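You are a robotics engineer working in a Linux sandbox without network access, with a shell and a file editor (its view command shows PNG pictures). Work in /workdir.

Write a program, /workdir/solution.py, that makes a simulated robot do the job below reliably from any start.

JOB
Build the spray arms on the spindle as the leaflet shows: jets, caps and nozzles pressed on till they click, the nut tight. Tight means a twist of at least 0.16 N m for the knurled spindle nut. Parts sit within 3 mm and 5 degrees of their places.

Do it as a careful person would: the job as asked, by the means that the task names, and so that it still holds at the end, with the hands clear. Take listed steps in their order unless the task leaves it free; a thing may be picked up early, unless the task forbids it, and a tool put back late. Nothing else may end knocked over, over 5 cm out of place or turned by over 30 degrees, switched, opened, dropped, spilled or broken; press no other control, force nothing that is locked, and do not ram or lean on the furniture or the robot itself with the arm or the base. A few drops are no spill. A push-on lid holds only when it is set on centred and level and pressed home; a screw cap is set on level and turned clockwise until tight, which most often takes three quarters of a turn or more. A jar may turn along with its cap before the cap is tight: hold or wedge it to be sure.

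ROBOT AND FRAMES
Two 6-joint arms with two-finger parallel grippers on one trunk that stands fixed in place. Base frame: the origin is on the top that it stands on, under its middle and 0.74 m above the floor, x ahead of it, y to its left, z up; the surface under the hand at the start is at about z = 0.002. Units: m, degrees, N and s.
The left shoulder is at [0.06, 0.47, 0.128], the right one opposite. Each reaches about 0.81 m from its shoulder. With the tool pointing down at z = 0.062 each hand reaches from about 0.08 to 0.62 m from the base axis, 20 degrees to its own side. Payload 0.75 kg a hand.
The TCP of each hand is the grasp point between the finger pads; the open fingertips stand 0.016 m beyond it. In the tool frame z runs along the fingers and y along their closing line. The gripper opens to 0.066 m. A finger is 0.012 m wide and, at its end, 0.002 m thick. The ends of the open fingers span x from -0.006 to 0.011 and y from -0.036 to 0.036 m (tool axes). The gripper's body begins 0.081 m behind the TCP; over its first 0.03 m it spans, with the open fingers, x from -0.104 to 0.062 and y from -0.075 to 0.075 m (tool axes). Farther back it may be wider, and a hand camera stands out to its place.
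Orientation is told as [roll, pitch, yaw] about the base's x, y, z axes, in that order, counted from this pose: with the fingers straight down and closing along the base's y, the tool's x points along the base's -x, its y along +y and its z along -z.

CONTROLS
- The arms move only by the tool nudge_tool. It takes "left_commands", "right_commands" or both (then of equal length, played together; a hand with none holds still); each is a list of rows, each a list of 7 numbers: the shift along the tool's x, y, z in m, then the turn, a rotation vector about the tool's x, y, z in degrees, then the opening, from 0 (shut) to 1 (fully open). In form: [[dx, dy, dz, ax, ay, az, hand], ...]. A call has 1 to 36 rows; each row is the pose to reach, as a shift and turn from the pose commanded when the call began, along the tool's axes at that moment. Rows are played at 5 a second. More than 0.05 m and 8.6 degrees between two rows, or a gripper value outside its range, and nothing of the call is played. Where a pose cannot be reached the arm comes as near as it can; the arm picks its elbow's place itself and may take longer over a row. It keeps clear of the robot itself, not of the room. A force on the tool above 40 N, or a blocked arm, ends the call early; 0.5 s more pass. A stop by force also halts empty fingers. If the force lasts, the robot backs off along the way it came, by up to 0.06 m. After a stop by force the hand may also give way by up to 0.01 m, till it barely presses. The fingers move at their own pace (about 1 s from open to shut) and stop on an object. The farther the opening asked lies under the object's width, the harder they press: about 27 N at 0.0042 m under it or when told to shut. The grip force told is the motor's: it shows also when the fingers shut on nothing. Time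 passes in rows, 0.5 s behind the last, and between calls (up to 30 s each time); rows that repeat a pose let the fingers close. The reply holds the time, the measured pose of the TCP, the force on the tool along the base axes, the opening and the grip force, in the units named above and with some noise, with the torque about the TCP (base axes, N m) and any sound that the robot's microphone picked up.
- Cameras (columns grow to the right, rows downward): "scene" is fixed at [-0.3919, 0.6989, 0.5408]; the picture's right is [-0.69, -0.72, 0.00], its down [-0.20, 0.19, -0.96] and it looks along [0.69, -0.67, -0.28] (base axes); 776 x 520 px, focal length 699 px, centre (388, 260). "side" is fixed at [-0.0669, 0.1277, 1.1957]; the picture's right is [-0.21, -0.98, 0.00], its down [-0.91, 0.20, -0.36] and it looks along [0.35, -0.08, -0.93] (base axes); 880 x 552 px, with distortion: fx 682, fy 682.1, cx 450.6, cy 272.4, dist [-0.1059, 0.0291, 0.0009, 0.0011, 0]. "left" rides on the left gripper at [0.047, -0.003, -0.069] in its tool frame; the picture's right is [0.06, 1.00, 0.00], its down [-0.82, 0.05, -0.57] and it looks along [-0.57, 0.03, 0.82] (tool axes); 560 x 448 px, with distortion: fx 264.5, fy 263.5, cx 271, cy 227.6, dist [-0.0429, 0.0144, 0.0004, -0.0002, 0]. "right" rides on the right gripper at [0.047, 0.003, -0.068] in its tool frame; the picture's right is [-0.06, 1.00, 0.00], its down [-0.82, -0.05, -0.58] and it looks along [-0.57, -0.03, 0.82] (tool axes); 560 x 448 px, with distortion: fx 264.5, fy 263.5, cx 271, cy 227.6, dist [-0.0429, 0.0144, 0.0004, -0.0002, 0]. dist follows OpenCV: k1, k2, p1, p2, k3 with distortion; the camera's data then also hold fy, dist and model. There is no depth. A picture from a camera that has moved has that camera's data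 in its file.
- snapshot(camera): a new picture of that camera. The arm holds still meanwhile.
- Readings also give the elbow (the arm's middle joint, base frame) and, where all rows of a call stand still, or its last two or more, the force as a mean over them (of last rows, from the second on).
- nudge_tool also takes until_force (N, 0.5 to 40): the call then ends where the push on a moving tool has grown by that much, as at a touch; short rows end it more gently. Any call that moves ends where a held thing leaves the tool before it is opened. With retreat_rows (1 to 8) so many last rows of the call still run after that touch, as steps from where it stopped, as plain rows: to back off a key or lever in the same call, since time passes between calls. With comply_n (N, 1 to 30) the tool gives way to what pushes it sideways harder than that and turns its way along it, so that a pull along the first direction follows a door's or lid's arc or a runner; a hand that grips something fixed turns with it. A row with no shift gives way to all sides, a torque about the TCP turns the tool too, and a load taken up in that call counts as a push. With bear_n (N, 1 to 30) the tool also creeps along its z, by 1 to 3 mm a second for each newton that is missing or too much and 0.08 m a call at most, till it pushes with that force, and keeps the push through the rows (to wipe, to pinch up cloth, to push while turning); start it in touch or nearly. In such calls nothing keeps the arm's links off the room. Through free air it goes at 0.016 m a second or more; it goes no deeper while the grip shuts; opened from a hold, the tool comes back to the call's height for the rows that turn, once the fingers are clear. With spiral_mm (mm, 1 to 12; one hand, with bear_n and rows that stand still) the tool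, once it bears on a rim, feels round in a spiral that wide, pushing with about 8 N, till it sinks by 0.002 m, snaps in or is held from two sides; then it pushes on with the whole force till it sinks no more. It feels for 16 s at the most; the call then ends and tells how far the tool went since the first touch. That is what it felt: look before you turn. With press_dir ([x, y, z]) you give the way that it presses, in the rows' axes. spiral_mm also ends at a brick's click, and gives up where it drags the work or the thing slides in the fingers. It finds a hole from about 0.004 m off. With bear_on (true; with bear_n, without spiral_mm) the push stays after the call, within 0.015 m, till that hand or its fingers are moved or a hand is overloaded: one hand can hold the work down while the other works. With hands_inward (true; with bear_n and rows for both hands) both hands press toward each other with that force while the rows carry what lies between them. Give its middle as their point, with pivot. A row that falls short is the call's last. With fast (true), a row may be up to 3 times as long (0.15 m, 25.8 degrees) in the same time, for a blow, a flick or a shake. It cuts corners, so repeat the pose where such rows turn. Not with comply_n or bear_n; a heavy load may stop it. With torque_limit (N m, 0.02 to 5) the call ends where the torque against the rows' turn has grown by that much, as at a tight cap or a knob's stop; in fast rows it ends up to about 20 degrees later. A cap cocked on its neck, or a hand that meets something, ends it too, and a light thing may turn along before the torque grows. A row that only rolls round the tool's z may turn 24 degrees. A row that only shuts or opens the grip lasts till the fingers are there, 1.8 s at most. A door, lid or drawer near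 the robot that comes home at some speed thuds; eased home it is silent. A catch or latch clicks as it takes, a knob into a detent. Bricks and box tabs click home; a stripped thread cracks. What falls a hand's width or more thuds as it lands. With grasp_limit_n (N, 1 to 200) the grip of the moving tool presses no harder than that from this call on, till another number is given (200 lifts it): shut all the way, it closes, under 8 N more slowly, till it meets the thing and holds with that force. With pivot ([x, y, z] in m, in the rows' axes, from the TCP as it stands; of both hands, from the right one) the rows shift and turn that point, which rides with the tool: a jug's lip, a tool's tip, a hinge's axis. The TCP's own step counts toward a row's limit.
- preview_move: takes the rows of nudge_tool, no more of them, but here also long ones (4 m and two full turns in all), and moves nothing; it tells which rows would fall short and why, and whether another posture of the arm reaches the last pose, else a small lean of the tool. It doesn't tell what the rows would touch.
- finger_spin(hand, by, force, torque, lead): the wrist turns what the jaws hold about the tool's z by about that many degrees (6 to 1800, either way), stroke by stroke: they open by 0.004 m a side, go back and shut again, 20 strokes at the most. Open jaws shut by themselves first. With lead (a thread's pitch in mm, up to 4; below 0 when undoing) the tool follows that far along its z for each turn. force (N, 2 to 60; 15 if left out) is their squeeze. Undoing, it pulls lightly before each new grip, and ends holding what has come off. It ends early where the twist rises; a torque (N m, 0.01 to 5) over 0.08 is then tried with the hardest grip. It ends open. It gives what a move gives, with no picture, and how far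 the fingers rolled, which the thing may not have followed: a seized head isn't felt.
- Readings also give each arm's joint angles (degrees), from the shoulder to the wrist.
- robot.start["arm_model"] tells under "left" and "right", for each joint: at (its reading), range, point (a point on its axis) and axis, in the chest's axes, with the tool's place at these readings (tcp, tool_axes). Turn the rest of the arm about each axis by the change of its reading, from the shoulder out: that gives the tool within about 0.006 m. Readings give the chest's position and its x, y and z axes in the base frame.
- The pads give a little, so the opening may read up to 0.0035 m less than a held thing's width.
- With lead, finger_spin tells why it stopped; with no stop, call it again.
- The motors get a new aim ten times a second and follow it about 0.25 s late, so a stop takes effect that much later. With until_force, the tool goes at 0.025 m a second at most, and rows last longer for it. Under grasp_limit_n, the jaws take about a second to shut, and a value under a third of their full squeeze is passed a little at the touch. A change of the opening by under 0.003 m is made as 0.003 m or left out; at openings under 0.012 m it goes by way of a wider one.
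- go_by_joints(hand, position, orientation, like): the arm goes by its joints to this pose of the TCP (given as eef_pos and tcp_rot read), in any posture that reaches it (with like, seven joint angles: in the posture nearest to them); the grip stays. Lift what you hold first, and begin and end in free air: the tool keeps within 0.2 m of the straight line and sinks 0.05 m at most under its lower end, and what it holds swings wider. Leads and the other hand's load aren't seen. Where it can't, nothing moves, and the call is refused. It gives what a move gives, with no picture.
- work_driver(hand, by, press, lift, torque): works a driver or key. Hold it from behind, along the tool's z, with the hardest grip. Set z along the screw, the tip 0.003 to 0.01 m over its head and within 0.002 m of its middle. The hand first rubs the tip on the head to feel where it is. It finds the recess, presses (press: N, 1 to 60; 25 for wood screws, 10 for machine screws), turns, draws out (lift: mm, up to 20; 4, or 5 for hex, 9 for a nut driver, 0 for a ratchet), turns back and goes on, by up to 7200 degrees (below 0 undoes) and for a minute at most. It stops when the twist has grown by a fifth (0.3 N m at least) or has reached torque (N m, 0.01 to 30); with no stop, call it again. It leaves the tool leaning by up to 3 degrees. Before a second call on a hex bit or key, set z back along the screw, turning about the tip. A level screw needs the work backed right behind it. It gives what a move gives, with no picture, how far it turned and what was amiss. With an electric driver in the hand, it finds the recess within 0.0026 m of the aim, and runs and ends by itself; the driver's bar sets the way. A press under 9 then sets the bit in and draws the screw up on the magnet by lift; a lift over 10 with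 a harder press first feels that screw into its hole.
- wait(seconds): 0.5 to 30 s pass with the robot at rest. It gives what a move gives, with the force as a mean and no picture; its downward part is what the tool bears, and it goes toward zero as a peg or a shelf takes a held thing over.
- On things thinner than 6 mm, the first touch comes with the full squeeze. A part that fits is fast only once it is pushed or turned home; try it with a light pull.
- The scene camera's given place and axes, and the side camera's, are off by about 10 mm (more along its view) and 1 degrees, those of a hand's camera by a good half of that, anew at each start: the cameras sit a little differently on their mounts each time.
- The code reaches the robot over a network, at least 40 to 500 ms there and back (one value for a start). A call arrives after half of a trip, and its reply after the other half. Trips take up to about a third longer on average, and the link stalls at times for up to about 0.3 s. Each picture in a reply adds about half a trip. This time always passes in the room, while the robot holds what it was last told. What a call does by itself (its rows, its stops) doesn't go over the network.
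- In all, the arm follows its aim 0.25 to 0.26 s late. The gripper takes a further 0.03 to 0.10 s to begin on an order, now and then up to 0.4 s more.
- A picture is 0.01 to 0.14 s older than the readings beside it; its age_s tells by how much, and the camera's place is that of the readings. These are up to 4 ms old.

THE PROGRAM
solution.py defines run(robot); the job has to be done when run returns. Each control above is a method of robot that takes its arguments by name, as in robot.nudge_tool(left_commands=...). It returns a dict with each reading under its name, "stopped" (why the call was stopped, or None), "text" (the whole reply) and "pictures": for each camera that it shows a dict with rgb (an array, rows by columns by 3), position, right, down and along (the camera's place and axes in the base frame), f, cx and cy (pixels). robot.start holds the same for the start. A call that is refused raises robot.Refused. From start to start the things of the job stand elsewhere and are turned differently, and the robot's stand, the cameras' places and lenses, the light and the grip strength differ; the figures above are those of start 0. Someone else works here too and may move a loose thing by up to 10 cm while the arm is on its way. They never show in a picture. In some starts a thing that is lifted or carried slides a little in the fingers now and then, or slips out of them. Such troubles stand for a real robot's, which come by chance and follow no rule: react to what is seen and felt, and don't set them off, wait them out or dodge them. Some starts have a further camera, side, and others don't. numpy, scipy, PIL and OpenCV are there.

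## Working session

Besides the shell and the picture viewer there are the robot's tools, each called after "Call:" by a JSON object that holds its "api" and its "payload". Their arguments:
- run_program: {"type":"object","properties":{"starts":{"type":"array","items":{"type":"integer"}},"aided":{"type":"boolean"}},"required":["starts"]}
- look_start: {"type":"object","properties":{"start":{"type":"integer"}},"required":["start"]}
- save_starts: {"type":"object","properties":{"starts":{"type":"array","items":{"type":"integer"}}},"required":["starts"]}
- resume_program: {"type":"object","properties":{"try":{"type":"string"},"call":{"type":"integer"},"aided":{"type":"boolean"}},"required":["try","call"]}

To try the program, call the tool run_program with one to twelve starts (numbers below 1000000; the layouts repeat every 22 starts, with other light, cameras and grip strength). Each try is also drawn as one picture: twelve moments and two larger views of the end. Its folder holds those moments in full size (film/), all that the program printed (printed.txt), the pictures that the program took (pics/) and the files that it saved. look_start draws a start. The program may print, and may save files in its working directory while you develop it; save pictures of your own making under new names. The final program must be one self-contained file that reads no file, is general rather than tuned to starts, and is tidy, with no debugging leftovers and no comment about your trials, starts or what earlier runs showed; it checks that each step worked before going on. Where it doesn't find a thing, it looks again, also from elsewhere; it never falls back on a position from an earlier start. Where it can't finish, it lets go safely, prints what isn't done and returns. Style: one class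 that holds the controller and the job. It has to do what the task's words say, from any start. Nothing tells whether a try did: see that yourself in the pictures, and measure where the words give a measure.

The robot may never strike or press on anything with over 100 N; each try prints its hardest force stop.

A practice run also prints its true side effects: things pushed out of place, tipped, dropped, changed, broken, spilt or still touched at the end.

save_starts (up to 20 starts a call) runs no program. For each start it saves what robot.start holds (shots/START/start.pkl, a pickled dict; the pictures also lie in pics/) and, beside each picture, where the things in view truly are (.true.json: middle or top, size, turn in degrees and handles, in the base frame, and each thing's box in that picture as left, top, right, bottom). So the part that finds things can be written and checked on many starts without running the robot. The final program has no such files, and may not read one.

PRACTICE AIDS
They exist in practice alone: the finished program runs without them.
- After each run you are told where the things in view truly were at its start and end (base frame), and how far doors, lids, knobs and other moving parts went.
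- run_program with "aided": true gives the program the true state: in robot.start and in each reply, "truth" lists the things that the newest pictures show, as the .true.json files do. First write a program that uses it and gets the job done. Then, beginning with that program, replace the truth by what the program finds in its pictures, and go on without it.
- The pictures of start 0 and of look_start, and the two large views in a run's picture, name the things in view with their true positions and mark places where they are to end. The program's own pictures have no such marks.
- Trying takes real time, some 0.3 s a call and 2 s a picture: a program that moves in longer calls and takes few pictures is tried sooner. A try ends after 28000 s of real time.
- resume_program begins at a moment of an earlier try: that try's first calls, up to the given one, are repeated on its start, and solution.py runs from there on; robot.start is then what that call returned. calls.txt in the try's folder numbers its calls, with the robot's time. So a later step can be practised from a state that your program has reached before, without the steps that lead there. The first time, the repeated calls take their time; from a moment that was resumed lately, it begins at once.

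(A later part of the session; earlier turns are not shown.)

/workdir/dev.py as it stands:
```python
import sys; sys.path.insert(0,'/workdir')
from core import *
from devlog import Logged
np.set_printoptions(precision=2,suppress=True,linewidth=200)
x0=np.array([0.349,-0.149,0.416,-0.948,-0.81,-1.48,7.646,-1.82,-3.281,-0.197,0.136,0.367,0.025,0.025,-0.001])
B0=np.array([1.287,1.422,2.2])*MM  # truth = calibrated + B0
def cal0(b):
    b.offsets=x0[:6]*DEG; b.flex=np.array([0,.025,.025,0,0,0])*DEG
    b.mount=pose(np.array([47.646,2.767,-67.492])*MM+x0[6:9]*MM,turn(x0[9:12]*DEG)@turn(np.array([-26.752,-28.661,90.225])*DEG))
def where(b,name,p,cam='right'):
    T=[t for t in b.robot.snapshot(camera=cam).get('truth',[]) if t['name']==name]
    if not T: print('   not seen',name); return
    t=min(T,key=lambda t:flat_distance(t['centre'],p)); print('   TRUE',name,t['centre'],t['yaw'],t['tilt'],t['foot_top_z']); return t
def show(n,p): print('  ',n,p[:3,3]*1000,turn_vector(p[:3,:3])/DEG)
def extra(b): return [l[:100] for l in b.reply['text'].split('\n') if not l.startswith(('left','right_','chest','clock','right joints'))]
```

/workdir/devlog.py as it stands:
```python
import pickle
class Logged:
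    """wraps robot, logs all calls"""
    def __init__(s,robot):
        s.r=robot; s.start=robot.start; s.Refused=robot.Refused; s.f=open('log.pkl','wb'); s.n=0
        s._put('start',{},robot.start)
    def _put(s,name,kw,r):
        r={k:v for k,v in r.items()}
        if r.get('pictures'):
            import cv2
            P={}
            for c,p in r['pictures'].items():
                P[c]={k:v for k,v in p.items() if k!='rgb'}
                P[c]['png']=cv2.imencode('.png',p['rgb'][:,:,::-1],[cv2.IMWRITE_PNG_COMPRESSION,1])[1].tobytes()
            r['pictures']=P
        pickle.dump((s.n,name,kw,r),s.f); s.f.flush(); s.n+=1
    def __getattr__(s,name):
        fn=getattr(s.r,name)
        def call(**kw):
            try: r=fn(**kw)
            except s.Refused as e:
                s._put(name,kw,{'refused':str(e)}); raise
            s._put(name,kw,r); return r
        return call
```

Call:
{"api": "run_program", "payload": {"starts": [2,5,7,10,12,13,15,16,21,8]}}

```text
start 2: the program ran to its end; ended at 75 s after 50 calls; force stops 0; side effects: none; picture: runs/022_start2/film.png
truly, at the start (base frame, m): bearing ring middle [0.352, -0.414, 0.008], turned -130.0 degrees; wash arm middle [0.465, -0.033, 0.015], turned -89.0 degrees; spacer sleeve middle [0.173, -0.117, 0.011], turned 92.0 degrees; bearing ring middle [0.147, -0.202, 0.006], turned -17.0 degrees; rinse arm middle [0.485, -0.381, 0.017], turned -90.0 degrees; thrust washer middle [0.284, -0.365, 0.007], turned 36.0 degrees; drive jet middle [0.237, -0.175, 0.011], turned -153.0 degrees; wash jet middle [0.235, -0.098, 0.011], turned -47.0 degrees; wash jet middle [0.306, 0.006, 0.011], turned -134.0 degrees; wash jet middle [0.274, -0.133, 0.011], turned -97.0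 degrees; wash jet middle [0.057, -0.089, 0.009], turned 54.0 degrees; drive jet middle [0.303, 0.057, 0.011], turned 10.0 degrees; flushing cap middle [0.214, -0.226, 0.008], turned 157.0 degrees; flushing cap middle [0.244, 0.045, 0.01], turned -89.0 degrees; rinse nozzle middle [0.304, -0.516, 0.011], turned 114.0 degrees; rinse nozzle middle [0.217, -0.288, 0.009], turned -22.0 degrees
truly, at the end (base frame, m): bearing ring middle [0.352, -0.414, 0.008], turned -130.0 degrees; wash arm middle [0.465, -0.033, 0.015], turned -89.0 degrees; spacer sleeve middle [0.173, -0.117, 0.011], turned 92.0 degrees; bearing ring middle [0.147, -0.202, 0.006], turned -17.0 degrees; rinse arm middle [0.485, -0.381, 0.017], turned -90.0 degrees; thrust washer middle [0.284, -0.365, 0.007], turned 36.0 degrees; drive jet middle [0.237, -0.175, 0.011], turned -153.0 degrees; wash jet middle [0.235, -0.098, 0.011], turned -47.0 degrees; wash jet middle [0.306, 0.006, 0.011], turned -134.0 degrees; wash jet middle [0.274, -0.133, 0.011], turned -97.0 degrees; wash jet middle [0.057, -0.089, 0.009], turned 54.0 degrees; drive jet middle [0.303, 0.057, 0.011], turned 10.0 degrees; flushing cap middle [0.214, -0.226, 0.008], turned 157.0 degrees; flushing cap middle [0.244, 0.045, 0.01], turned -89.0 degrees; rinse nozzle middle [0.304, -0.516, 0.011], turned 114.0 degrees; rinse nozzle middle [0.217, -0.288, 0.009], turned -22.0 degrees
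[[-0.15 -0.07 -0.99 -0.18 -0.28 -0.18]
 [ 0.1  -0.12 -0.13  0.2   0.29  0.12]]

start 5: the program ran to its end; ended at 68 s after 50 calls; force stops 0; side effects: none; picture: runs/022_start5/film.png
truly, at the start (base frame, m): bearing ring middle [0.412, -0.058, 0.008], turned -174.0 degrees; wash arm middle [0.485, -0.062, 0.015], turned -90.0 degrees; spacer sleeve middle [0.312, -0.408, 0.013], turned -166.0 degrees; bearing ring middle [0.195, -0.177, 0.006], turned -116.0 degrees; rinse arm middle [0.482, -0.393, 0.017], turned -89.0 degrees; thrust washer middle [0.171, -0.3, 0.005], turned 18.0 degrees; drive jet middle [0.357, -0.069, 0.011], turned 16.0 degrees; wash jet middle [0.245, -0.292, 0.011], turned 70.0 degrees; wash jet middle [0.306, 0.029, 0.011], turned 93.0 degrees; wash jet middle [0.124, -0.025, 0.009], turned -122.0 degrees; wash jet middle [0.373, -0.006, 0.011], turned -141.0 degrees; drive jet middle [0.409, 0.033, 0.011], turned -176.0 degrees; flushing cap middle [0.255, -0.183, 0.01], turned 104.0 degrees; flushing cap middle [0.254, -0.368, 0.01], turned -158.0 degrees; rinse nozzle middle [0.202, -0.355, 0.009], turned 94.0 degrees; rinse nozzle middle [0.383, -0.119, 0.011], turned -93.0 degrees
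truly, at the end (base frame, m): bearing ring middle [0.412, -0.058, 0.008], turned -174.0 degrees; wash arm middle [0.485, -0.062, 0.015], turned -90.0 degrees; spacer sleeve middle [0.312, -0.408, 0.013], turned -166.0 degrees; bearing ring middle [0.195, -0.177, 0.006], turned -116.0 degrees; rinse arm middle [0.482, -0.393, 0.017], turned -89.0 degrees; thrust washer middle [0.171, -0.3, 0.005], turned 18.0 degrees; drive jet middle [0.357, -0.069, 0.011], turned 16.0 degrees; wash jet middle [0.245, -0.292, 0.011], turned 70.0 degrees; wash jet middle [0.306, 0.029, 0.011], turned 93.0 degrees; wash jet middle [0.124, -0.025, 0.009], turned -122.0 degrees; wash jet middle [0.373, -0.006, 0.011], turned -141.0 degrees; drive jet middle [0.409, 0.033, 0.011], turned -176.0 degrees; flushing cap middle [0.255, -0.183, 0.01], turned 104.0 degrees; flushing cap middle [0.254, -0.368, 0.01], turned -158.0 degrees; rinse nozzle middle [0.202, -0.355, 0.009], turned 94.0 degrees; rinse nozzle middle [0.383, -0.119, 0.011], turned -93.0 degrees
[[-0.12 -0.18 -0.86 -0.22 -0.3  -0.25]
 [ 0.12 -0.16 -0.04  0.25  0.23  0.24]]

start 7: the program ran to its end; ended at 82 s after 50 calls; force stops 0; side effects: none; picture: runs/022_start7/film.png
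truly, at the start (base frame, m): bearing ring middle [0.162, -0.082, 0.006], turned -81.0 degrees; wash arm middle [0.485, -0.062, 0.015], turned -90.0 degrees; spacer sleeve middle [0.217, -0.04, 0.012], turned 171.0 degrees; bearing ring middle [0.42, -0.196, 0.008], turned -16.0 degrees; rinse arm middle [0.485, -0.38, 0.017], turned -90.0 degrees; thrust washer middle [0.326, -0.449, 0.007], turned 35.0 degrees; drive jet middle [0.379, 0.101, 0.011], turned -18.0 degrees; wash jet middle [0.098, -0.062, 0.009], turned -106.0 degrees; wash jet middle [0.408, -0.125, 0.011], turned 87.0 degrees; wash jet middle [0.41, -0.344, 0.011], turned 46.0 degrees; wash jet middle [0.386, -0.054, 0.011], turned -129.0 degrees; drive jet middle [0.228, -0.246, 0.011], turned 106.0 degrees; flushing cap middle [0.269, -0.336, 0.01], turned -32.0 degrees; flushing cap middle [0.219, -0.164, 0.01], turned 59.0 degrees; rinse nozzle middle [0.32, -0.498, 0.011], turned -60.0 degrees; rinse nozzle middle [0.397, -0.534, 0.011], turned -127.0 degrees
truly, at the end (base frame, m): bearing ring middle [0.162, -0.082, 0.006], turned -81.0 degrees; wash arm middle [0.485, -0.062, 0.015], turned -90.0 degrees; spacer sleeve middle [0.217, -0.04, 0.012], turned 171.0 degrees; bearing ring middle [0.42, -0.196, 0.008], turned -16.0 degrees; rinse arm middle [0.485, -0.38, 0.017], turned -90.0 degrees; thrust washer middle [0.326, -0.449, 0.007], turned 35.0 degrees; drive jet middle [0.379, 0.101, 0.011], turned -18.0 degrees; wash jet middle [0.098, -0.062, 0.009], turned -106.0 degrees; wash jet middle [0.408, -0.125, 0.011], turned 87.0 degrees; wash jet middle [0.41, -0.344, 0.011], turned 46.0 degrees; wash jet middle [0.386, -0.054, 0.011], turned -129.0 degrees; drive jet middle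 [0.228, -0.246, 0.011], turned 106.0 degrees; flushing cap middle [0.269, -0.336, 0.01], turned -32.0 degrees; flushing cap middle [0.219, -0.164, 0.01], turned 59.0 degrees; rinse nozzle middle [0.32, -0.498, 0.011], turned -60.0 degrees; rinse nozzle middle [0.397, -0.534, 0.011], turned -127.0 degrees
[[-0.1  -0.03 -0.97 -0.28 -0.33 -0.21]
 [ 0.08 -0.18 -0.06  0.24  0.29  0.18]]

start 10: the program ran to its end; ended at 61 s after 50 calls; force stops 0; side effects: none; picture: runs/022_start10/film.png
truly, at the start (base frame, m): bearing ring middle [0.263, -0.276, 0.008], turned 25.0 degrees; wash arm middle [0.485, -0.062, 0.015], turned -90.0 degrees; spacer sleeve middle [0.398, -0.122, 0.013], turned 58.0 degrees; bearing ring middle [0.27, -0.352, 0.008], turned -86.0 degrees; rinse arm middle [0.462, -0.37, 0.017], turned 77.0 degrees; thrust washer middle [0.202, -0.093, 0.005], turned 63.0 degrees; drive jet middle [0.435, -0.184, 0.011], turned 119.0 degrees; wash jet middle [0.263, -0.008, 0.011], turned 0.0 degrees; wash jet middle [0.294, -0.126, 0.011], turned -173.0 degrees; wash jet middle [0.417, 0.123, 0.011], turned -10.0 degrees; wash jet middle [0.226, 0.074, 0.011], turned 141.0 degrees; drive jet middle [0.255, -0.087, 0.011], turned -8.0 degrees; flushing cap middle [0.413, 0.017, 0.01], turned -81.0 degrees; flushing cap middle [0.355, 0.033, 0.01], turned -57.0 degrees; rinse nozzle middle [0.161, -0.31, 0.009], turned 42.0 degrees; rinse nozzle middle [0.325, -0.037, 0.011], turned -92.0 degrees
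truly, at the end (base frame, m): bearing ring middle [0.263, -0.276, 0.008], turned 25.0 degrees; wash arm middle [0.485, -0.062, 0.015], turned -90.0 degrees; spacer sleeve middle [0.398, -0.122, 0.013], turned 58.0 degrees; bearing ring middle [0.27, -0.352, 0.008], turned -86.0 degrees; rinse arm middle [0.462, -0.37, 0.017], turned 77.0 degrees; thrust washer middle [0.202, -0.093, 0.005], turned 63.0 degrees; drive jet middle [0.435, -0.184, 0.011], turned 119.0 degrees; wash jet middle [0.263, -0.008, 0.011], turned 0.0 degrees; wash jet middle [0.294, -0.126, 0.011], turned -173.0 degrees; wash jet middle [0.417, 0.123, 0.011], turned -10.0 degrees; wash jet middle [0.226, 0.074, 0.011], turned 141.0 degrees; drive jet middle [0.255, -0.087, 0.011], turned -8.0 degrees; flushing cap middle [0.413, 0.017, 0.01], turned -81.0 degrees; flushing cap middle [0.355, 0.033, 0.01], turned -57.0 degrees; rinse nozzle middle [0.161, -0.31, 0.009], turned 42.0 degrees; rinse nozzle middle [0.325, -0.037, 0.011], turned -92.0 degrees
[[-0.12 -0.18 -0.97 -0.2  -0.27 -0.19]
 [ 0.09 -0.14 -0.04  0.18  0.3   0.19]]

start 12: the program ran to its end; ended at 61 s after 50 calls; force stops 0; side effects: none; picture: runs/022_start12/film.png
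truly, at the start (base frame, m): bearing ring middle [0.43, -0.295, 0.008], turned -25.0 degrees; wash arm middle [0.484, -0.035, 0.015], turned -92.0 degrees; spacer sleeve middle [0.398, 0.033, 0.013], turned 80.0 degrees; bearing ring middle [0.147, -0.192, 0.006], turned -124.0 degrees; rinse arm middle [0.485, -0.38, 0.017], turned -90.0 degrees; thrust washer middle [0.237, -0.253, 0.007], turned -109.0 degrees; drive jet middle [0.392, -0.36, 0.011], turned -61.0 degrees; wash jet middle [0.293, -0.385, 0.011], turned -158.0 degrees; wash jet middle [0.259, -0.144, 0.011], turned -154.0 degrees; wash jet middle [0.385, 0.132, 0.011], turned 75.0 degrees; wash jet middle [0.264, 0.014, 0.011], turned 163.0 degrees; drive jet middle [0.424, -0.128, 0.011], turned 155.0 degrees; flushing cap middle [0.424, 0.091, 0.01], turned -21.0 degrees; flushing cap middle [0.211, -0.132, 0.008], turned -11.0 degrees; rinse nozzle middle [0.122, -0.275, 0.009], turned 125.0 degrees; rinse nozzle middle [0.36, -0.437, 0.011], turned 81.0 degrees
truly, at the end (base frame, m): bearing ring middle [0.43, -0.295, 0.008], turned -25.0 degrees; wash arm middle [0.484, -0.035, 0.015], turned -92.0 degrees; spacer sleeve middle [0.398, 0.033, 0.013], turned 80.0 degrees; bearing ring middle [0.147, -0.192, 0.006], turned -124.0 degrees; rinse arm middle [0.485, -0.38, 0.017], turned -90.0 degrees; thrust washer middle [0.237, -0.253, 0.007], turned -109.0 degrees; drive jet middle [0.392, -0.36, 0.011], turned -61.0 degrees; wash jet middle [0.293, -0.385, 0.011], turned -158.0 degrees; wash jet middle [0.259, -0.144, 0.011], turned -154.0 degrees; wash jet middle [0.385, 0.132, 0.011], turned 75.0 degrees; wash jet middle [0.264, 0.014, 0.011], turned 163.0 degrees; drive jet middle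 [0.424, -0.128, 0.011], turned 155.0 degrees; flushing cap middle [0.424, 0.091, 0.01], turned -21.0 degrees; flushing cap middle [0.211, -0.132, 0.008], turned -11.0 degrees; rinse nozzle middle [0.122, -0.275, 0.009], turned 125.0 degrees; rinse nozzle middle [0.36, -0.437, 0.011], turned 81.0 degrees
[[-0.25 -0.12 -0.93 -0.32 -0.19 -0.36]
 [ 0.09 -0.14 -0.12  0.32  0.2   0.18]]

start 13: the program ran to its end; ended at 63 s after 50 calls; force stops 0; side effects: none; picture: runs/022_start13/film.png
truly, at the start (base frame, m): bearing ring middle [0.171, -0.217, 0.006], turned 33.0 degrees; wash arm middle [0.485, -0.062, 0.015], turned -90.0 degrees; spacer sleeve middle [0.253, -0.072, 0.013], turned -59.0 degrees; bearing ring middle [0.309, -0.493, 0.008], turned -128.0 degrees; rinse arm middle [0.462, -0.366, 0.017], turned 73.0 degrees; thrust washer middle [0.351, -0.436, 0.007], turned -10.0 degrees; drive jet middle [0.092, -0.316, 0.009], turned 132.0 degrees; wash jet middle [0.305, 0.049, 0.011], turned 90.0 degrees; wash jet middle [0.436, 0.055, 0.011], turned 131.0 degrees; wash jet middle [0.247, -0.35, 0.011], turned 132.0 degrees; wash jet middle [0.287, -0.339, 0.011], turned -134.0 degrees; drive jet middle [0.312, -0.059, 0.011], turned -118.0 degrees; flushing cap middle [0.425, -0.207, 0.01], turned 177.0 degrees; flushing cap middle [0.421, 0.006, 0.01], turned -163.0 degrees; rinse nozzle middle [0.24, -0.245, 0.011], turned -118.0 degrees; rinse nozzle middle [0.378, -0.533, 0.011], turned 173.0 degrees
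truly, at the end (base frame, m): bearing ring middle [0.171, -0.217, 0.006], turned 33.0 degrees; wash arm middle [0.485, -0.062, 0.015], turned -90.0 degrees; spacer sleeve middle [0.253, -0.072, 0.013], turned -59.0 degrees; bearing ring middle [0.309, -0.493, 0.008], turned -128.0 degrees; rinse arm middle [0.462, -0.366, 0.017], turned 73.0 degrees; thrust washer middle [0.351, -0.436, 0.007], turned -10.0 degrees; drive jet middle [0.092, -0.316, 0.009], turned 132.0 degrees; wash jet middle [0.305, 0.049, 0.011], turned 90.0 degrees; wash jet middle [0.436, 0.055, 0.011], turned 131.0 degrees; wash jet middle [0.247, -0.35, 0.011], turned 132.0 degrees; wash jet middle [0.287, -0.339, 0.011], turned -134.0 degrees; drive jet middle [0.312, -0.059, 0.011], turned -118.0 degrees; flushing cap middle [0.425, -0.207, 0.01], turned 177.0 degrees; flushing cap middle [0.421, 0.006, 0.01], turned -163.0 degrees; rinse nozzle middle [0.24, -0.245, 0.011], turned -118.0 degrees; rinse nozzle middle [0.378, -0.533, 0.011], turned 173.0 degrees
[[-0.14 -0.12 -1.02 -0.28 -0.19 -0.18]
 [ 0.18 -0.09 -0.14  0.15  0.26  0.23]]

start 15: the program ran to its end; ended at 66 s after 50 calls; force stops 0; side effects: none; picture: runs/022_start15/film.png
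truly, at the start (base frame, m): bearing ring middle [0.426, -0.249, 0.008], turned -159.0 degrees; wash arm middle [0.486, -0.032, 0.015], turned -90.0 degrees; spacer sleeve middle [0.235, -0.053, 0.013], turned 1.0 degrees; bearing ring middle [0.334, -0.497, 0.008], turned 61.0 degrees; rinse arm middle [0.485, -0.38, 0.017], turned -90.0 degrees; thrust washer middle [0.551, -0.506, 0.007], turned -16.0 degrees; drive jet middle [0.188, -0.109, 0.009], turned 117.0 degrees; wash jet middle [0.248, -0.19, 0.011], turned 39.0 degrees; wash jet middle [0.265, -0.14, 0.011], turned 146.0 degrees; wash jet middle [0.06, -0.16, 0.009], turned -154.0 degrees; wash jet middle [0.195, -0.275, 0.009], turned 75.0 degrees; drive jet middle [0.273, -0.374, 0.011], turned -155.0 degrees; flushing cap middle [0.298, 0.054, 0.01], turned -35.0 degrees; flushing cap middle [0.418, 0.036, 0.01], turned 126.0 degrees; rinse nozzle middle [0.433, -0.5, 0.011], turned -67.0 degrees; rinse nozzle middle [0.284, -0.422, 0.011], turned 54.0 degrees
truly, at the end (base frame, m): bearing ring middle [0.426, -0.249, 0.008], turned -159.0 degrees; wash arm middle [0.486, -0.032, 0.015], turned -90.0 degrees; spacer sleeve middle [0.235, -0.053, 0.013], turned 1.0 degrees; bearing ring middle [0.334, -0.497, 0.008], turned 61.0 degrees; rinse arm middle [0.485, -0.38, 0.017], turned -90.0 degrees; thrust washer middle [0.551, -0.506, 0.007], turned -16.0 degrees; drive jet middle [0.188, -0.109, 0.009], turned 117.0 degrees; wash jet middle [0.248, -0.19, 0.011], turned 39.0 degrees; wash jet middle [0.265, -0.14, 0.011], turned 146.0 degrees; wash jet middle [0.06, -0.16, 0.009], turned -154.0 degrees; wash jet middle [0.195, -0.275, 0.009], turned 75.0 degrees; drive jet middle [0.273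, -0.374, 0.011], turned -155.0 degrees; flushing cap middle [0.298, 0.054, 0.01], turned -35.0 degrees; flushing cap middle [0.418, 0.036, 0.01], turned 126.0 degrees; rinse nozzle middle [0.433, -0.5, 0.011], turned -67.0 degrees; rinse nozzle middle [0.284, -0.422, 0.011], turned 54.0 degrees
[[-0.11 -0.16 -0.94 -0.26 -0.28 -0.19]
 [ 0.08 -0.15 -0.06  0.24  0.23  0.14]]

start 16: the program ran to its end; ended at 75 s after 50 calls; force stops 0; side effects: none; picture: runs/022_start16/film.png
truly, at the start (base frame, m): bearing ring middle [0.162, -0.159, 0.006], turned -55.0 degrees; wash arm middle [0.477, -0.051, 0.015], turned -97.0 degrees; spacer sleeve middle [0.234, -0.265, 0.013], turned 158.0 degrees; bearing ring middle [0.394, -0.45, 0.008], turned -46.0 degrees; rinse arm middle [0.47, -0.36, 0.017], turned -89.0 degrees; thrust washer middle [0.51, -0.51, 0.007], turned 85.0 degrees; drive jet middle [0.598, 0.009, 0.011], turned -167.0 degrees; wash jet middle [0.385, -0.121, 0.011], turned -6.0 degrees; wash jet middle [0.361, -0.039, 0.011], turned -13.0 degrees; wash jet middle [0.145, 0.053, 0.009], turned 107.0 degrees; wash jet middle [0.401, -0.225, 0.011], turned 71.0 degrees; drive jet middle [0.245, -0.061, 0.011], turned 104.0 degrees; flushing cap middle [0.32, 0.065, 0.01], turned 30.0 degrees; flushing cap middle [0.302, -0.014, 0.01], turned 3.0 degrees; rinse nozzle middle [0.314, -0.055, 0.011], turned 25.0 degrees; rinse nozzle middle [0.285, -0.136, 0.011], turned -129.0 degrees
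truly, at the end (base frame, m): bearing ring middle [0.162, -0.159, 0.006], turned -55.0 degrees; wash arm middle [0.477, -0.051, 0.015], turned -97.0 degrees; spacer sleeve middle [0.234, -0.265, 0.013], turned 158.0 degrees; bearing ring middle [0.394, -0.45, 0.008], turned -46.0 degrees; rinse arm middle [0.47, -0.36, 0.017], turned -89.0 degrees; thrust washer middle [0.51, -0.51, 0.007], turned 85.0 degrees; drive jet middle [0.598, 0.009, 0.011], turned -167.0 degrees; wash jet middle [0.385, -0.121, 0.011], turned -6.0 degrees; wash jet middle [0.361, -0.039, 0.011], turned -13.0 degrees; wash jet middle [0.145, 0.053, 0.009], turned 107.0 degrees; wash jet middle [0.401, -0.225, 0.011], turned 71.0 degrees; drive jet middle [0.245, -0.061, 0.011], turned 104.0 degrees; flushing cap middle [0.32, 0.065, 0.01], turned 30.0 degrees; flushing cap middle [0.302, -0.014, 0.01], turned 3.0 degrees; rinse nozzle middle [0.314, -0.055, 0.011], turned 25.0 degrees; rinse nozzle middle [0.285, -0.136, 0.011], turned -129.0 degrees
[[-0.14 -0.13 -0.9  -0.27 -0.29 -0.17]
 [ 0.12 -0.18 -0.07  0.22  0.2   0.14]]

start 21: the program ran to its end; ended at 71 s after 50 calls; force stops 0; side effects: none; picture: runs/022_start21/film.png
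truly, at the start (base frame, m): bearing ring middle [0.231, -0.157, 0.008], turned 163.0 degrees; wash arm middle [0.485, -0.062, 0.015], turned -90.0 degrees; spacer sleeve middle [0.153, -0.375, 0.011], turned -102.0 degrees; bearing ring middle [0.203, -0.455, 0.006], turned -74.0 degrees; rinse arm middle [0.48, -0.367, 0.017], turned -93.0 degrees; thrust washer middle [0.42, -0.433, 0.007], turned -36.0 degrees; drive jet middle [0.243, -0.26, 0.011], turned 88.0 degrees; wash jet middle [0.22, -0.071, 0.01], turned -66.0 degrees; wash jet middle [0.379, -0.295, 0.011], turned -40.0 degrees; wash jet middle [0.427, -0.226, 0.011], turned 11.0 degrees; wash jet middle [0.352, 0.085, 0.011], turned -163.0 degrees; drive jet middle [0.413, -0.334, 0.011], turned -119.0 degrees; flushing cap middle [0.3, 0.095, 0.01], turned -107.0 degrees; flushing cap middle [0.42, -0.142, 0.01], turned -161.0 degrees; rinse nozzle middle [0.563, -0.536, 0.011], turned -176.0 degrees; rinse nozzle middle [0.365, -0.024, 0.011], turned -43.0 degrees
truly, at the end (base frame, m): bearing ring middle [0.231, -0.157, 0.008], turned 163.0 degrees; wash arm middle [0.485, -0.062, 0.015], turned -90.0 degrees; spacer sleeve middle [0.153, -0.375, 0.011], turned -102.0 degrees; bearing ring middle [0.203, -0.455, 0.006], turned -74.0 degrees; rinse arm middle [0.48, -0.367, 0.017], turned -93.0 degrees; thrust washer middle [0.42, -0.433, 0.007], turned -36.0 degrees; drive jet middle [0.243, -0.26, 0.011], turned 88.0 degrees; wash jet middle [0.22, -0.071, 0.01], turned -66.0 degrees; wash jet middle [0.379, -0.295, 0.011], turned -40.0 degrees; wash jet middle [0.427, -0.226, 0.011], turned 11.0 degrees; wash jet middle [0.352, 0.085, 0.011], turned -163.0 degrees; drive jet middle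 [0.413, -0.334, 0.011], turned -119.0 degrees; flushing cap middle [0.3, 0.095, 0.01], turned -107.0 degrees; flushing cap middle [0.42, -0.142, 0.01], turned -161.0 degrees; rinse nozzle middle [0.563, -0.536, 0.011], turned -176.0 degrees; rinse nozzle middle [0.365, -0.024, 0.011], turned -43.0 degrees
[[-0.2  -0.11 -0.92 -0.23 -0.17 -0.37]
 [ 0.08 -0.11 -0.14  0.2   0.26  0.2 ]]

start 8: the program ran to its end; ended at 61 s after 50 calls; force stops 0; side effects: none; picture: runs/022_start8/film.png
truly, at the start (base frame, m): bearing ring middle [0.184, -0.074, 0.006], turned -79.0 degrees; wash arm middle [0.479, -0.079, 0.015], turned -91.0 degrees; spacer sleeve middle [0.233, -0.077, 0.013], turned -101.0 degrees; bearing ring middle [0.124, -0.34, 0.006], turned -125.0 degrees; rinse arm middle [0.489, -0.38, 0.017], turned -93.0 degrees; thrust washer middle [0.326, -0.448, 0.007], turned 112.0 degrees; drive jet middle [0.401, -0.349, 0.011], turned -126.0 degrees; wash jet middle [0.211, -0.139, 0.009], turned 153.0 degrees; wash jet middle [0.427, -0.244, 0.011], turned -58.0 degrees; wash jet middle [0.209, -0.315, 0.009], turned -53.0 degrees; wash jet middle [0.193, -0.22, 0.009], turned -168.0 degrees; drive jet middle [0.24, -0.19, 0.011], turned 55.0 degrees; flushing cap middle [0.313, 0.069, 0.01], turned 88.0 degrees; flushing cap middle [0.109, -0.083, 0.008], turned 66.0 degrees; rinse nozzle middle [0.44, -0.438, 0.011], turned 81.0 degrees; rinse nozzle middle [0.252, -0.366, 0.011], turned -125.0 degrees
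truly, at the end (base frame, m): bearing ring middle [0.184, -0.074, 0.006], turned -79.0 degrees; wash arm middle [0.479, -0.079, 0.015], turned -91.0 degrees; spacer sleeve middle [0.233, -0.077, 0.013], turned -101.0 degrees; bearing ring middle [0.124, -0.34, 0.006], turned -125.0 degrees; rinse arm middle [0.489, -0.38, 0.017], turned -93.0 degrees; thrust washer middle [0.326, -0.448, 0.007], turned 112.0 degrees; drive jet middle [0.401, -0.349, 0.011], turned -126.0 degrees; wash jet middle [0.211, -0.139, 0.009], turned 153.0 degrees; wash jet middle [0.427, -0.244, 0.011], turned -58.0 degrees; wash jet middle [0.209, -0.315, 0.009], turned -53.0 degrees; wash jet middle [0.193, -0.22, 0.009], turned -168.0 degrees; drive jet middle [0.24, -0.19, 0.011], turned 55.0 degrees; flushing cap middle [0.313, 0.069, 0.01], turned 88.0 degrees; flushing cap middle [0.109, -0.083, 0.008], turned 66.0 degrees; rinse nozzle middle [0.44, -0.438, 0.011], turned 81.0 degrees; rinse nozzle middle [0.252, -0.366, 0.011], turned -125.0 degrees
[[-0.06 -0.16 -0.87 -0.2  -0.31 -0.11]
 [ 0.1  -0.13 -0.04  0.2   0.23  0.2 ]]
```

```bash
cd /workdir; ls; ls src; wc -l src/*.py dev.py exp.py off.py tools.py
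```

```text
__pycache__
ba.py
build.sh
cal0.py
core.py
dev.py
devlog.py
dimfit.py
ex.py
exp.py
fric.py
kin.py
models.py
off.py
pics
plot_st.py
runs
shots
solution.py
src
stair.py
start0
t1.py
t2.py
t3.py
t4.py
tmp
tools.py
1_head.py
2_arm.py
3_vision.py
4_plan.py
6_control.py
vis.py
   60 src/1_head.py
   59 src/2_arm.py
  180 src/3_vision.py
    9 src/4_plan.py
  186 src/6_control.py
  193 src/vis.py
   15 dev.py
   52 exp.py
   48 off.py
   30 tools.py
  832 total
```

```bash
cd /workdir; cat src/1_head.py src/2_arm.py src/4_plan.py
```

```text
"""Builds the dishwasher's spray arms on their spindle, with the right hand and its camera."""
from types import SimpleNamespace

import cv2
import numpy as np
from scipy import sparse
from scipy.spatial.transform import Rotation

MM, DEG = 0.001, np.pi / 180
UP = np.array([0.0, 0.0, 1.0])


class Trouble(Exception):
    """A step has not worked."""


# ---------------------------------------------------------------- poses

def turn(vector):
    """Rotation matrix of a rotation vector (rad)."""
    return cv2.Rodrigues(np.array(vector, float))[0]


def turn_vector(rotation):
    return Rotation.from_matrix(rotation).as_rotvec()


def pose(position=(0, 0, 0), rotation=None):
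    """4 x 4 pose."""
    result = np.eye(4)
    result[:3, 3] = position
    if rotation is not None:
        result[:3, :3] = rotation
    return result


def carry(frame, points):
    """Points given in a frame, told in that frame's parent."""
    return np.asarray(points) @ frame[:3, :3].T + frame[:3, 3]


def inverse(frame):
    return pose(-frame[:3, :3].T @ frame[:3, 3], frame[:3, :3].T)


def lifted(frame, height):
    return pose(height * UP) @ frame


def heading(frame):
    """Turn of a frame about the vertical, by its y axis."""
    return np.arctan2(-frame[0, 1], frame[1, 1])


def wrapped(angle, period=2 * np.pi):
    return (angle + period / 2) % period - period / 2


def flat_distance(a, b):
    return np.hypot(a[0] - b[0], a[1] - b[1])


# ---------------------------------------------------------------- the right arm

SHOULDER = np.array([0.06, -0.47, 0.128])
ELBOW_SET, UPPER_ARM, FOREARM, HAND = 0.05955, 0.3, 0.3, 0.2
LINKS = np.array([SHOULDER, [0, 0, 0], [ELBOW_SET, 0, UPPER_ARM], [0, 0, 0], [0, 0, FOREARM], [0, 0, 0]])
JOINT_AXES = np.array([[0, 0, 1], [0, 1, 0], [0, 1, 0], [0, 0, 1], [0, 1, 0], [0, 0, 1.0]])
JOINT_RANGE = np.array([[-170, -95, 24, -160, 12, -170], [170, 67, 174, 160, 122, 170]]) * DEG
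STIFFNESS = np.array([150.0, 265.0, 227.0, 30.0, 37.0, 10.0])  # N m / rad
DOWNWARD = np.diag([-1.0, 1.0, -1.0])
TIPS = np.array([4, 0, 17]) * MM  # the point between the fingers' ends, in the tool frame
FULL_OPENING = 66 * MM


def chain(joints):
    """The tool's pose, and a point and the direction of each joint's axis."""
    rotation, position, points, axes = np.eye(3), np.zeros(3), [], []
    for link, axis, angle in zip(LINKS, JOINT_AXES, joints):
        position = position + rotation @ link
        points.append(position)
        axes.append(rotation @ axis)
        rotation = rotation @ turn(axis * angle)
    return pose(position + HAND * rotation[:, 2], rotation), np.array(points), np.array(axes)


def joint_angles(tool):
    """The joint angles that give a pose of the tool, elbow up; beyond the reach, those of the stretched arm."""
    x, y, z = tool[:3, 3] - HAND * tool[:3, 2] - SHOULDER
    upper, span, slope = np.hypot(ELBOW_SET, UPPER_ARM), np.linalg.norm([x, y, z]), np.arctan2(np.hypot(x, y), z)
    at_shoulder = np.arccos(np.clip((upper ** 2 + span ** 2 - FOREARM ** 2) / (2 * upper * span), -1, 1))
    at_wrist = np.arccos(np.clip((FOREARM ** 2 + span ** 2 - upper ** 2) / (2 * FOREARM * span), -1, 1))
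    waist, shoulder = np.arctan2(y, x), slope - at_shoulder - np.arctan2(ELBOW_SET, UPPER_ARM)
    wrist = (turn(waist * UP) @ turn([0, slope + at_wrist, 0])).T @ tool[:3, :3]
    return np.array([waist, shoulder, slope + at_wrist - shoulder, np.arctan2(wrist[1, 2], wrist[0, 2]),
                     np.arccos(np.clip(wrist[2, 2], -1, 1)), np.arctan2(wrist[2, 1], -wrist[2, 0])])


def own_weight(joints):
    """The torque (N m) that the arm's weight puts on each joint."""
    tool, points, axes = chain(joints)
    torque = np.zeros(6)
    for last, middle, mass in ((1, (points[1] + points[2]) / 2, 0.8), (2, (points[2] + points[4]) / 2, 0.75),
                               (5, points[4] + 0.08 * tool[:3, 2], 0.7)):
        arms = middle - points[:last + 1]
        torque[:last + 1] += 9.8 * mass * (axes[:last + 1, 1] * arms[:, 0] - axes[:last + 1, 0] * arms[:, 1])
    return torque


def point_slopes(joints, point):
    """How a point of the tool moves with each joint: 3 x 6."""
    tool, points, axes = chain(joints)
    return np.cross(axes, carry(tool, point) - points).T


def hand_pose(tips, yaw=0.0, lean=0.0):
    """The tool with its fingers' ends at a point; lean tips the fingers away from the camera's side."""
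    rotation = turn(yaw * UP) @ turn([0, -lean, 0]) @ DOWNWARD
    return pose(tips - rotation @ TIPS, rotation)


# Where the hand looks from at first: x, y, z of its fingers' ends (m), yaw and lean (degrees).
SURVEY = [(0.22, -0.47, 0.24, 0, -10), (0.32, -0.50, 0.22, 0, 0), (0.36, -0.47, 0.14, 15, 30), (0.42, -0.48, 0.22, 10, 10),
          (0.38, -0.42, 0.22, 80, 0), (0.32, -0.45, 0.25, 45, 15), (0.44, -0.36, 0.22, 0, 10), (0.30, -0.36, 0.30, -20, 15),
          (0.18, -0.33, 0.22, 0, -10), (0.12, -0.22, 0.22, 0, -10), (0.24, -0.22, 0.23, 0, 0), (0.33, -0.22, 0.23, 0, 0),
          (0.30, -0.25, 0.33, 0, 25), (0.43, -0.22, 0.23, 10, 12), (0.36, -0.14, 0.23, -75, 0), (0.33, -0.10, 0.24, -45, 15),
          (0.41, -0.08, 0.21, 15, 20), (0.40, -0.06, 0.14, -10, 25), (0.38, -0.02, 0.20, 50, 22), (0.30, 0.02, 0.20, 55, 20),
          (0.31, -0.06, 0.21, 0, 5), (0.22, -0.06, 0.21, 0, 0), (0.15, -0.10, 0.21, 0, -5), (0.25, -0.30, 0.23, 150, 0)]
```

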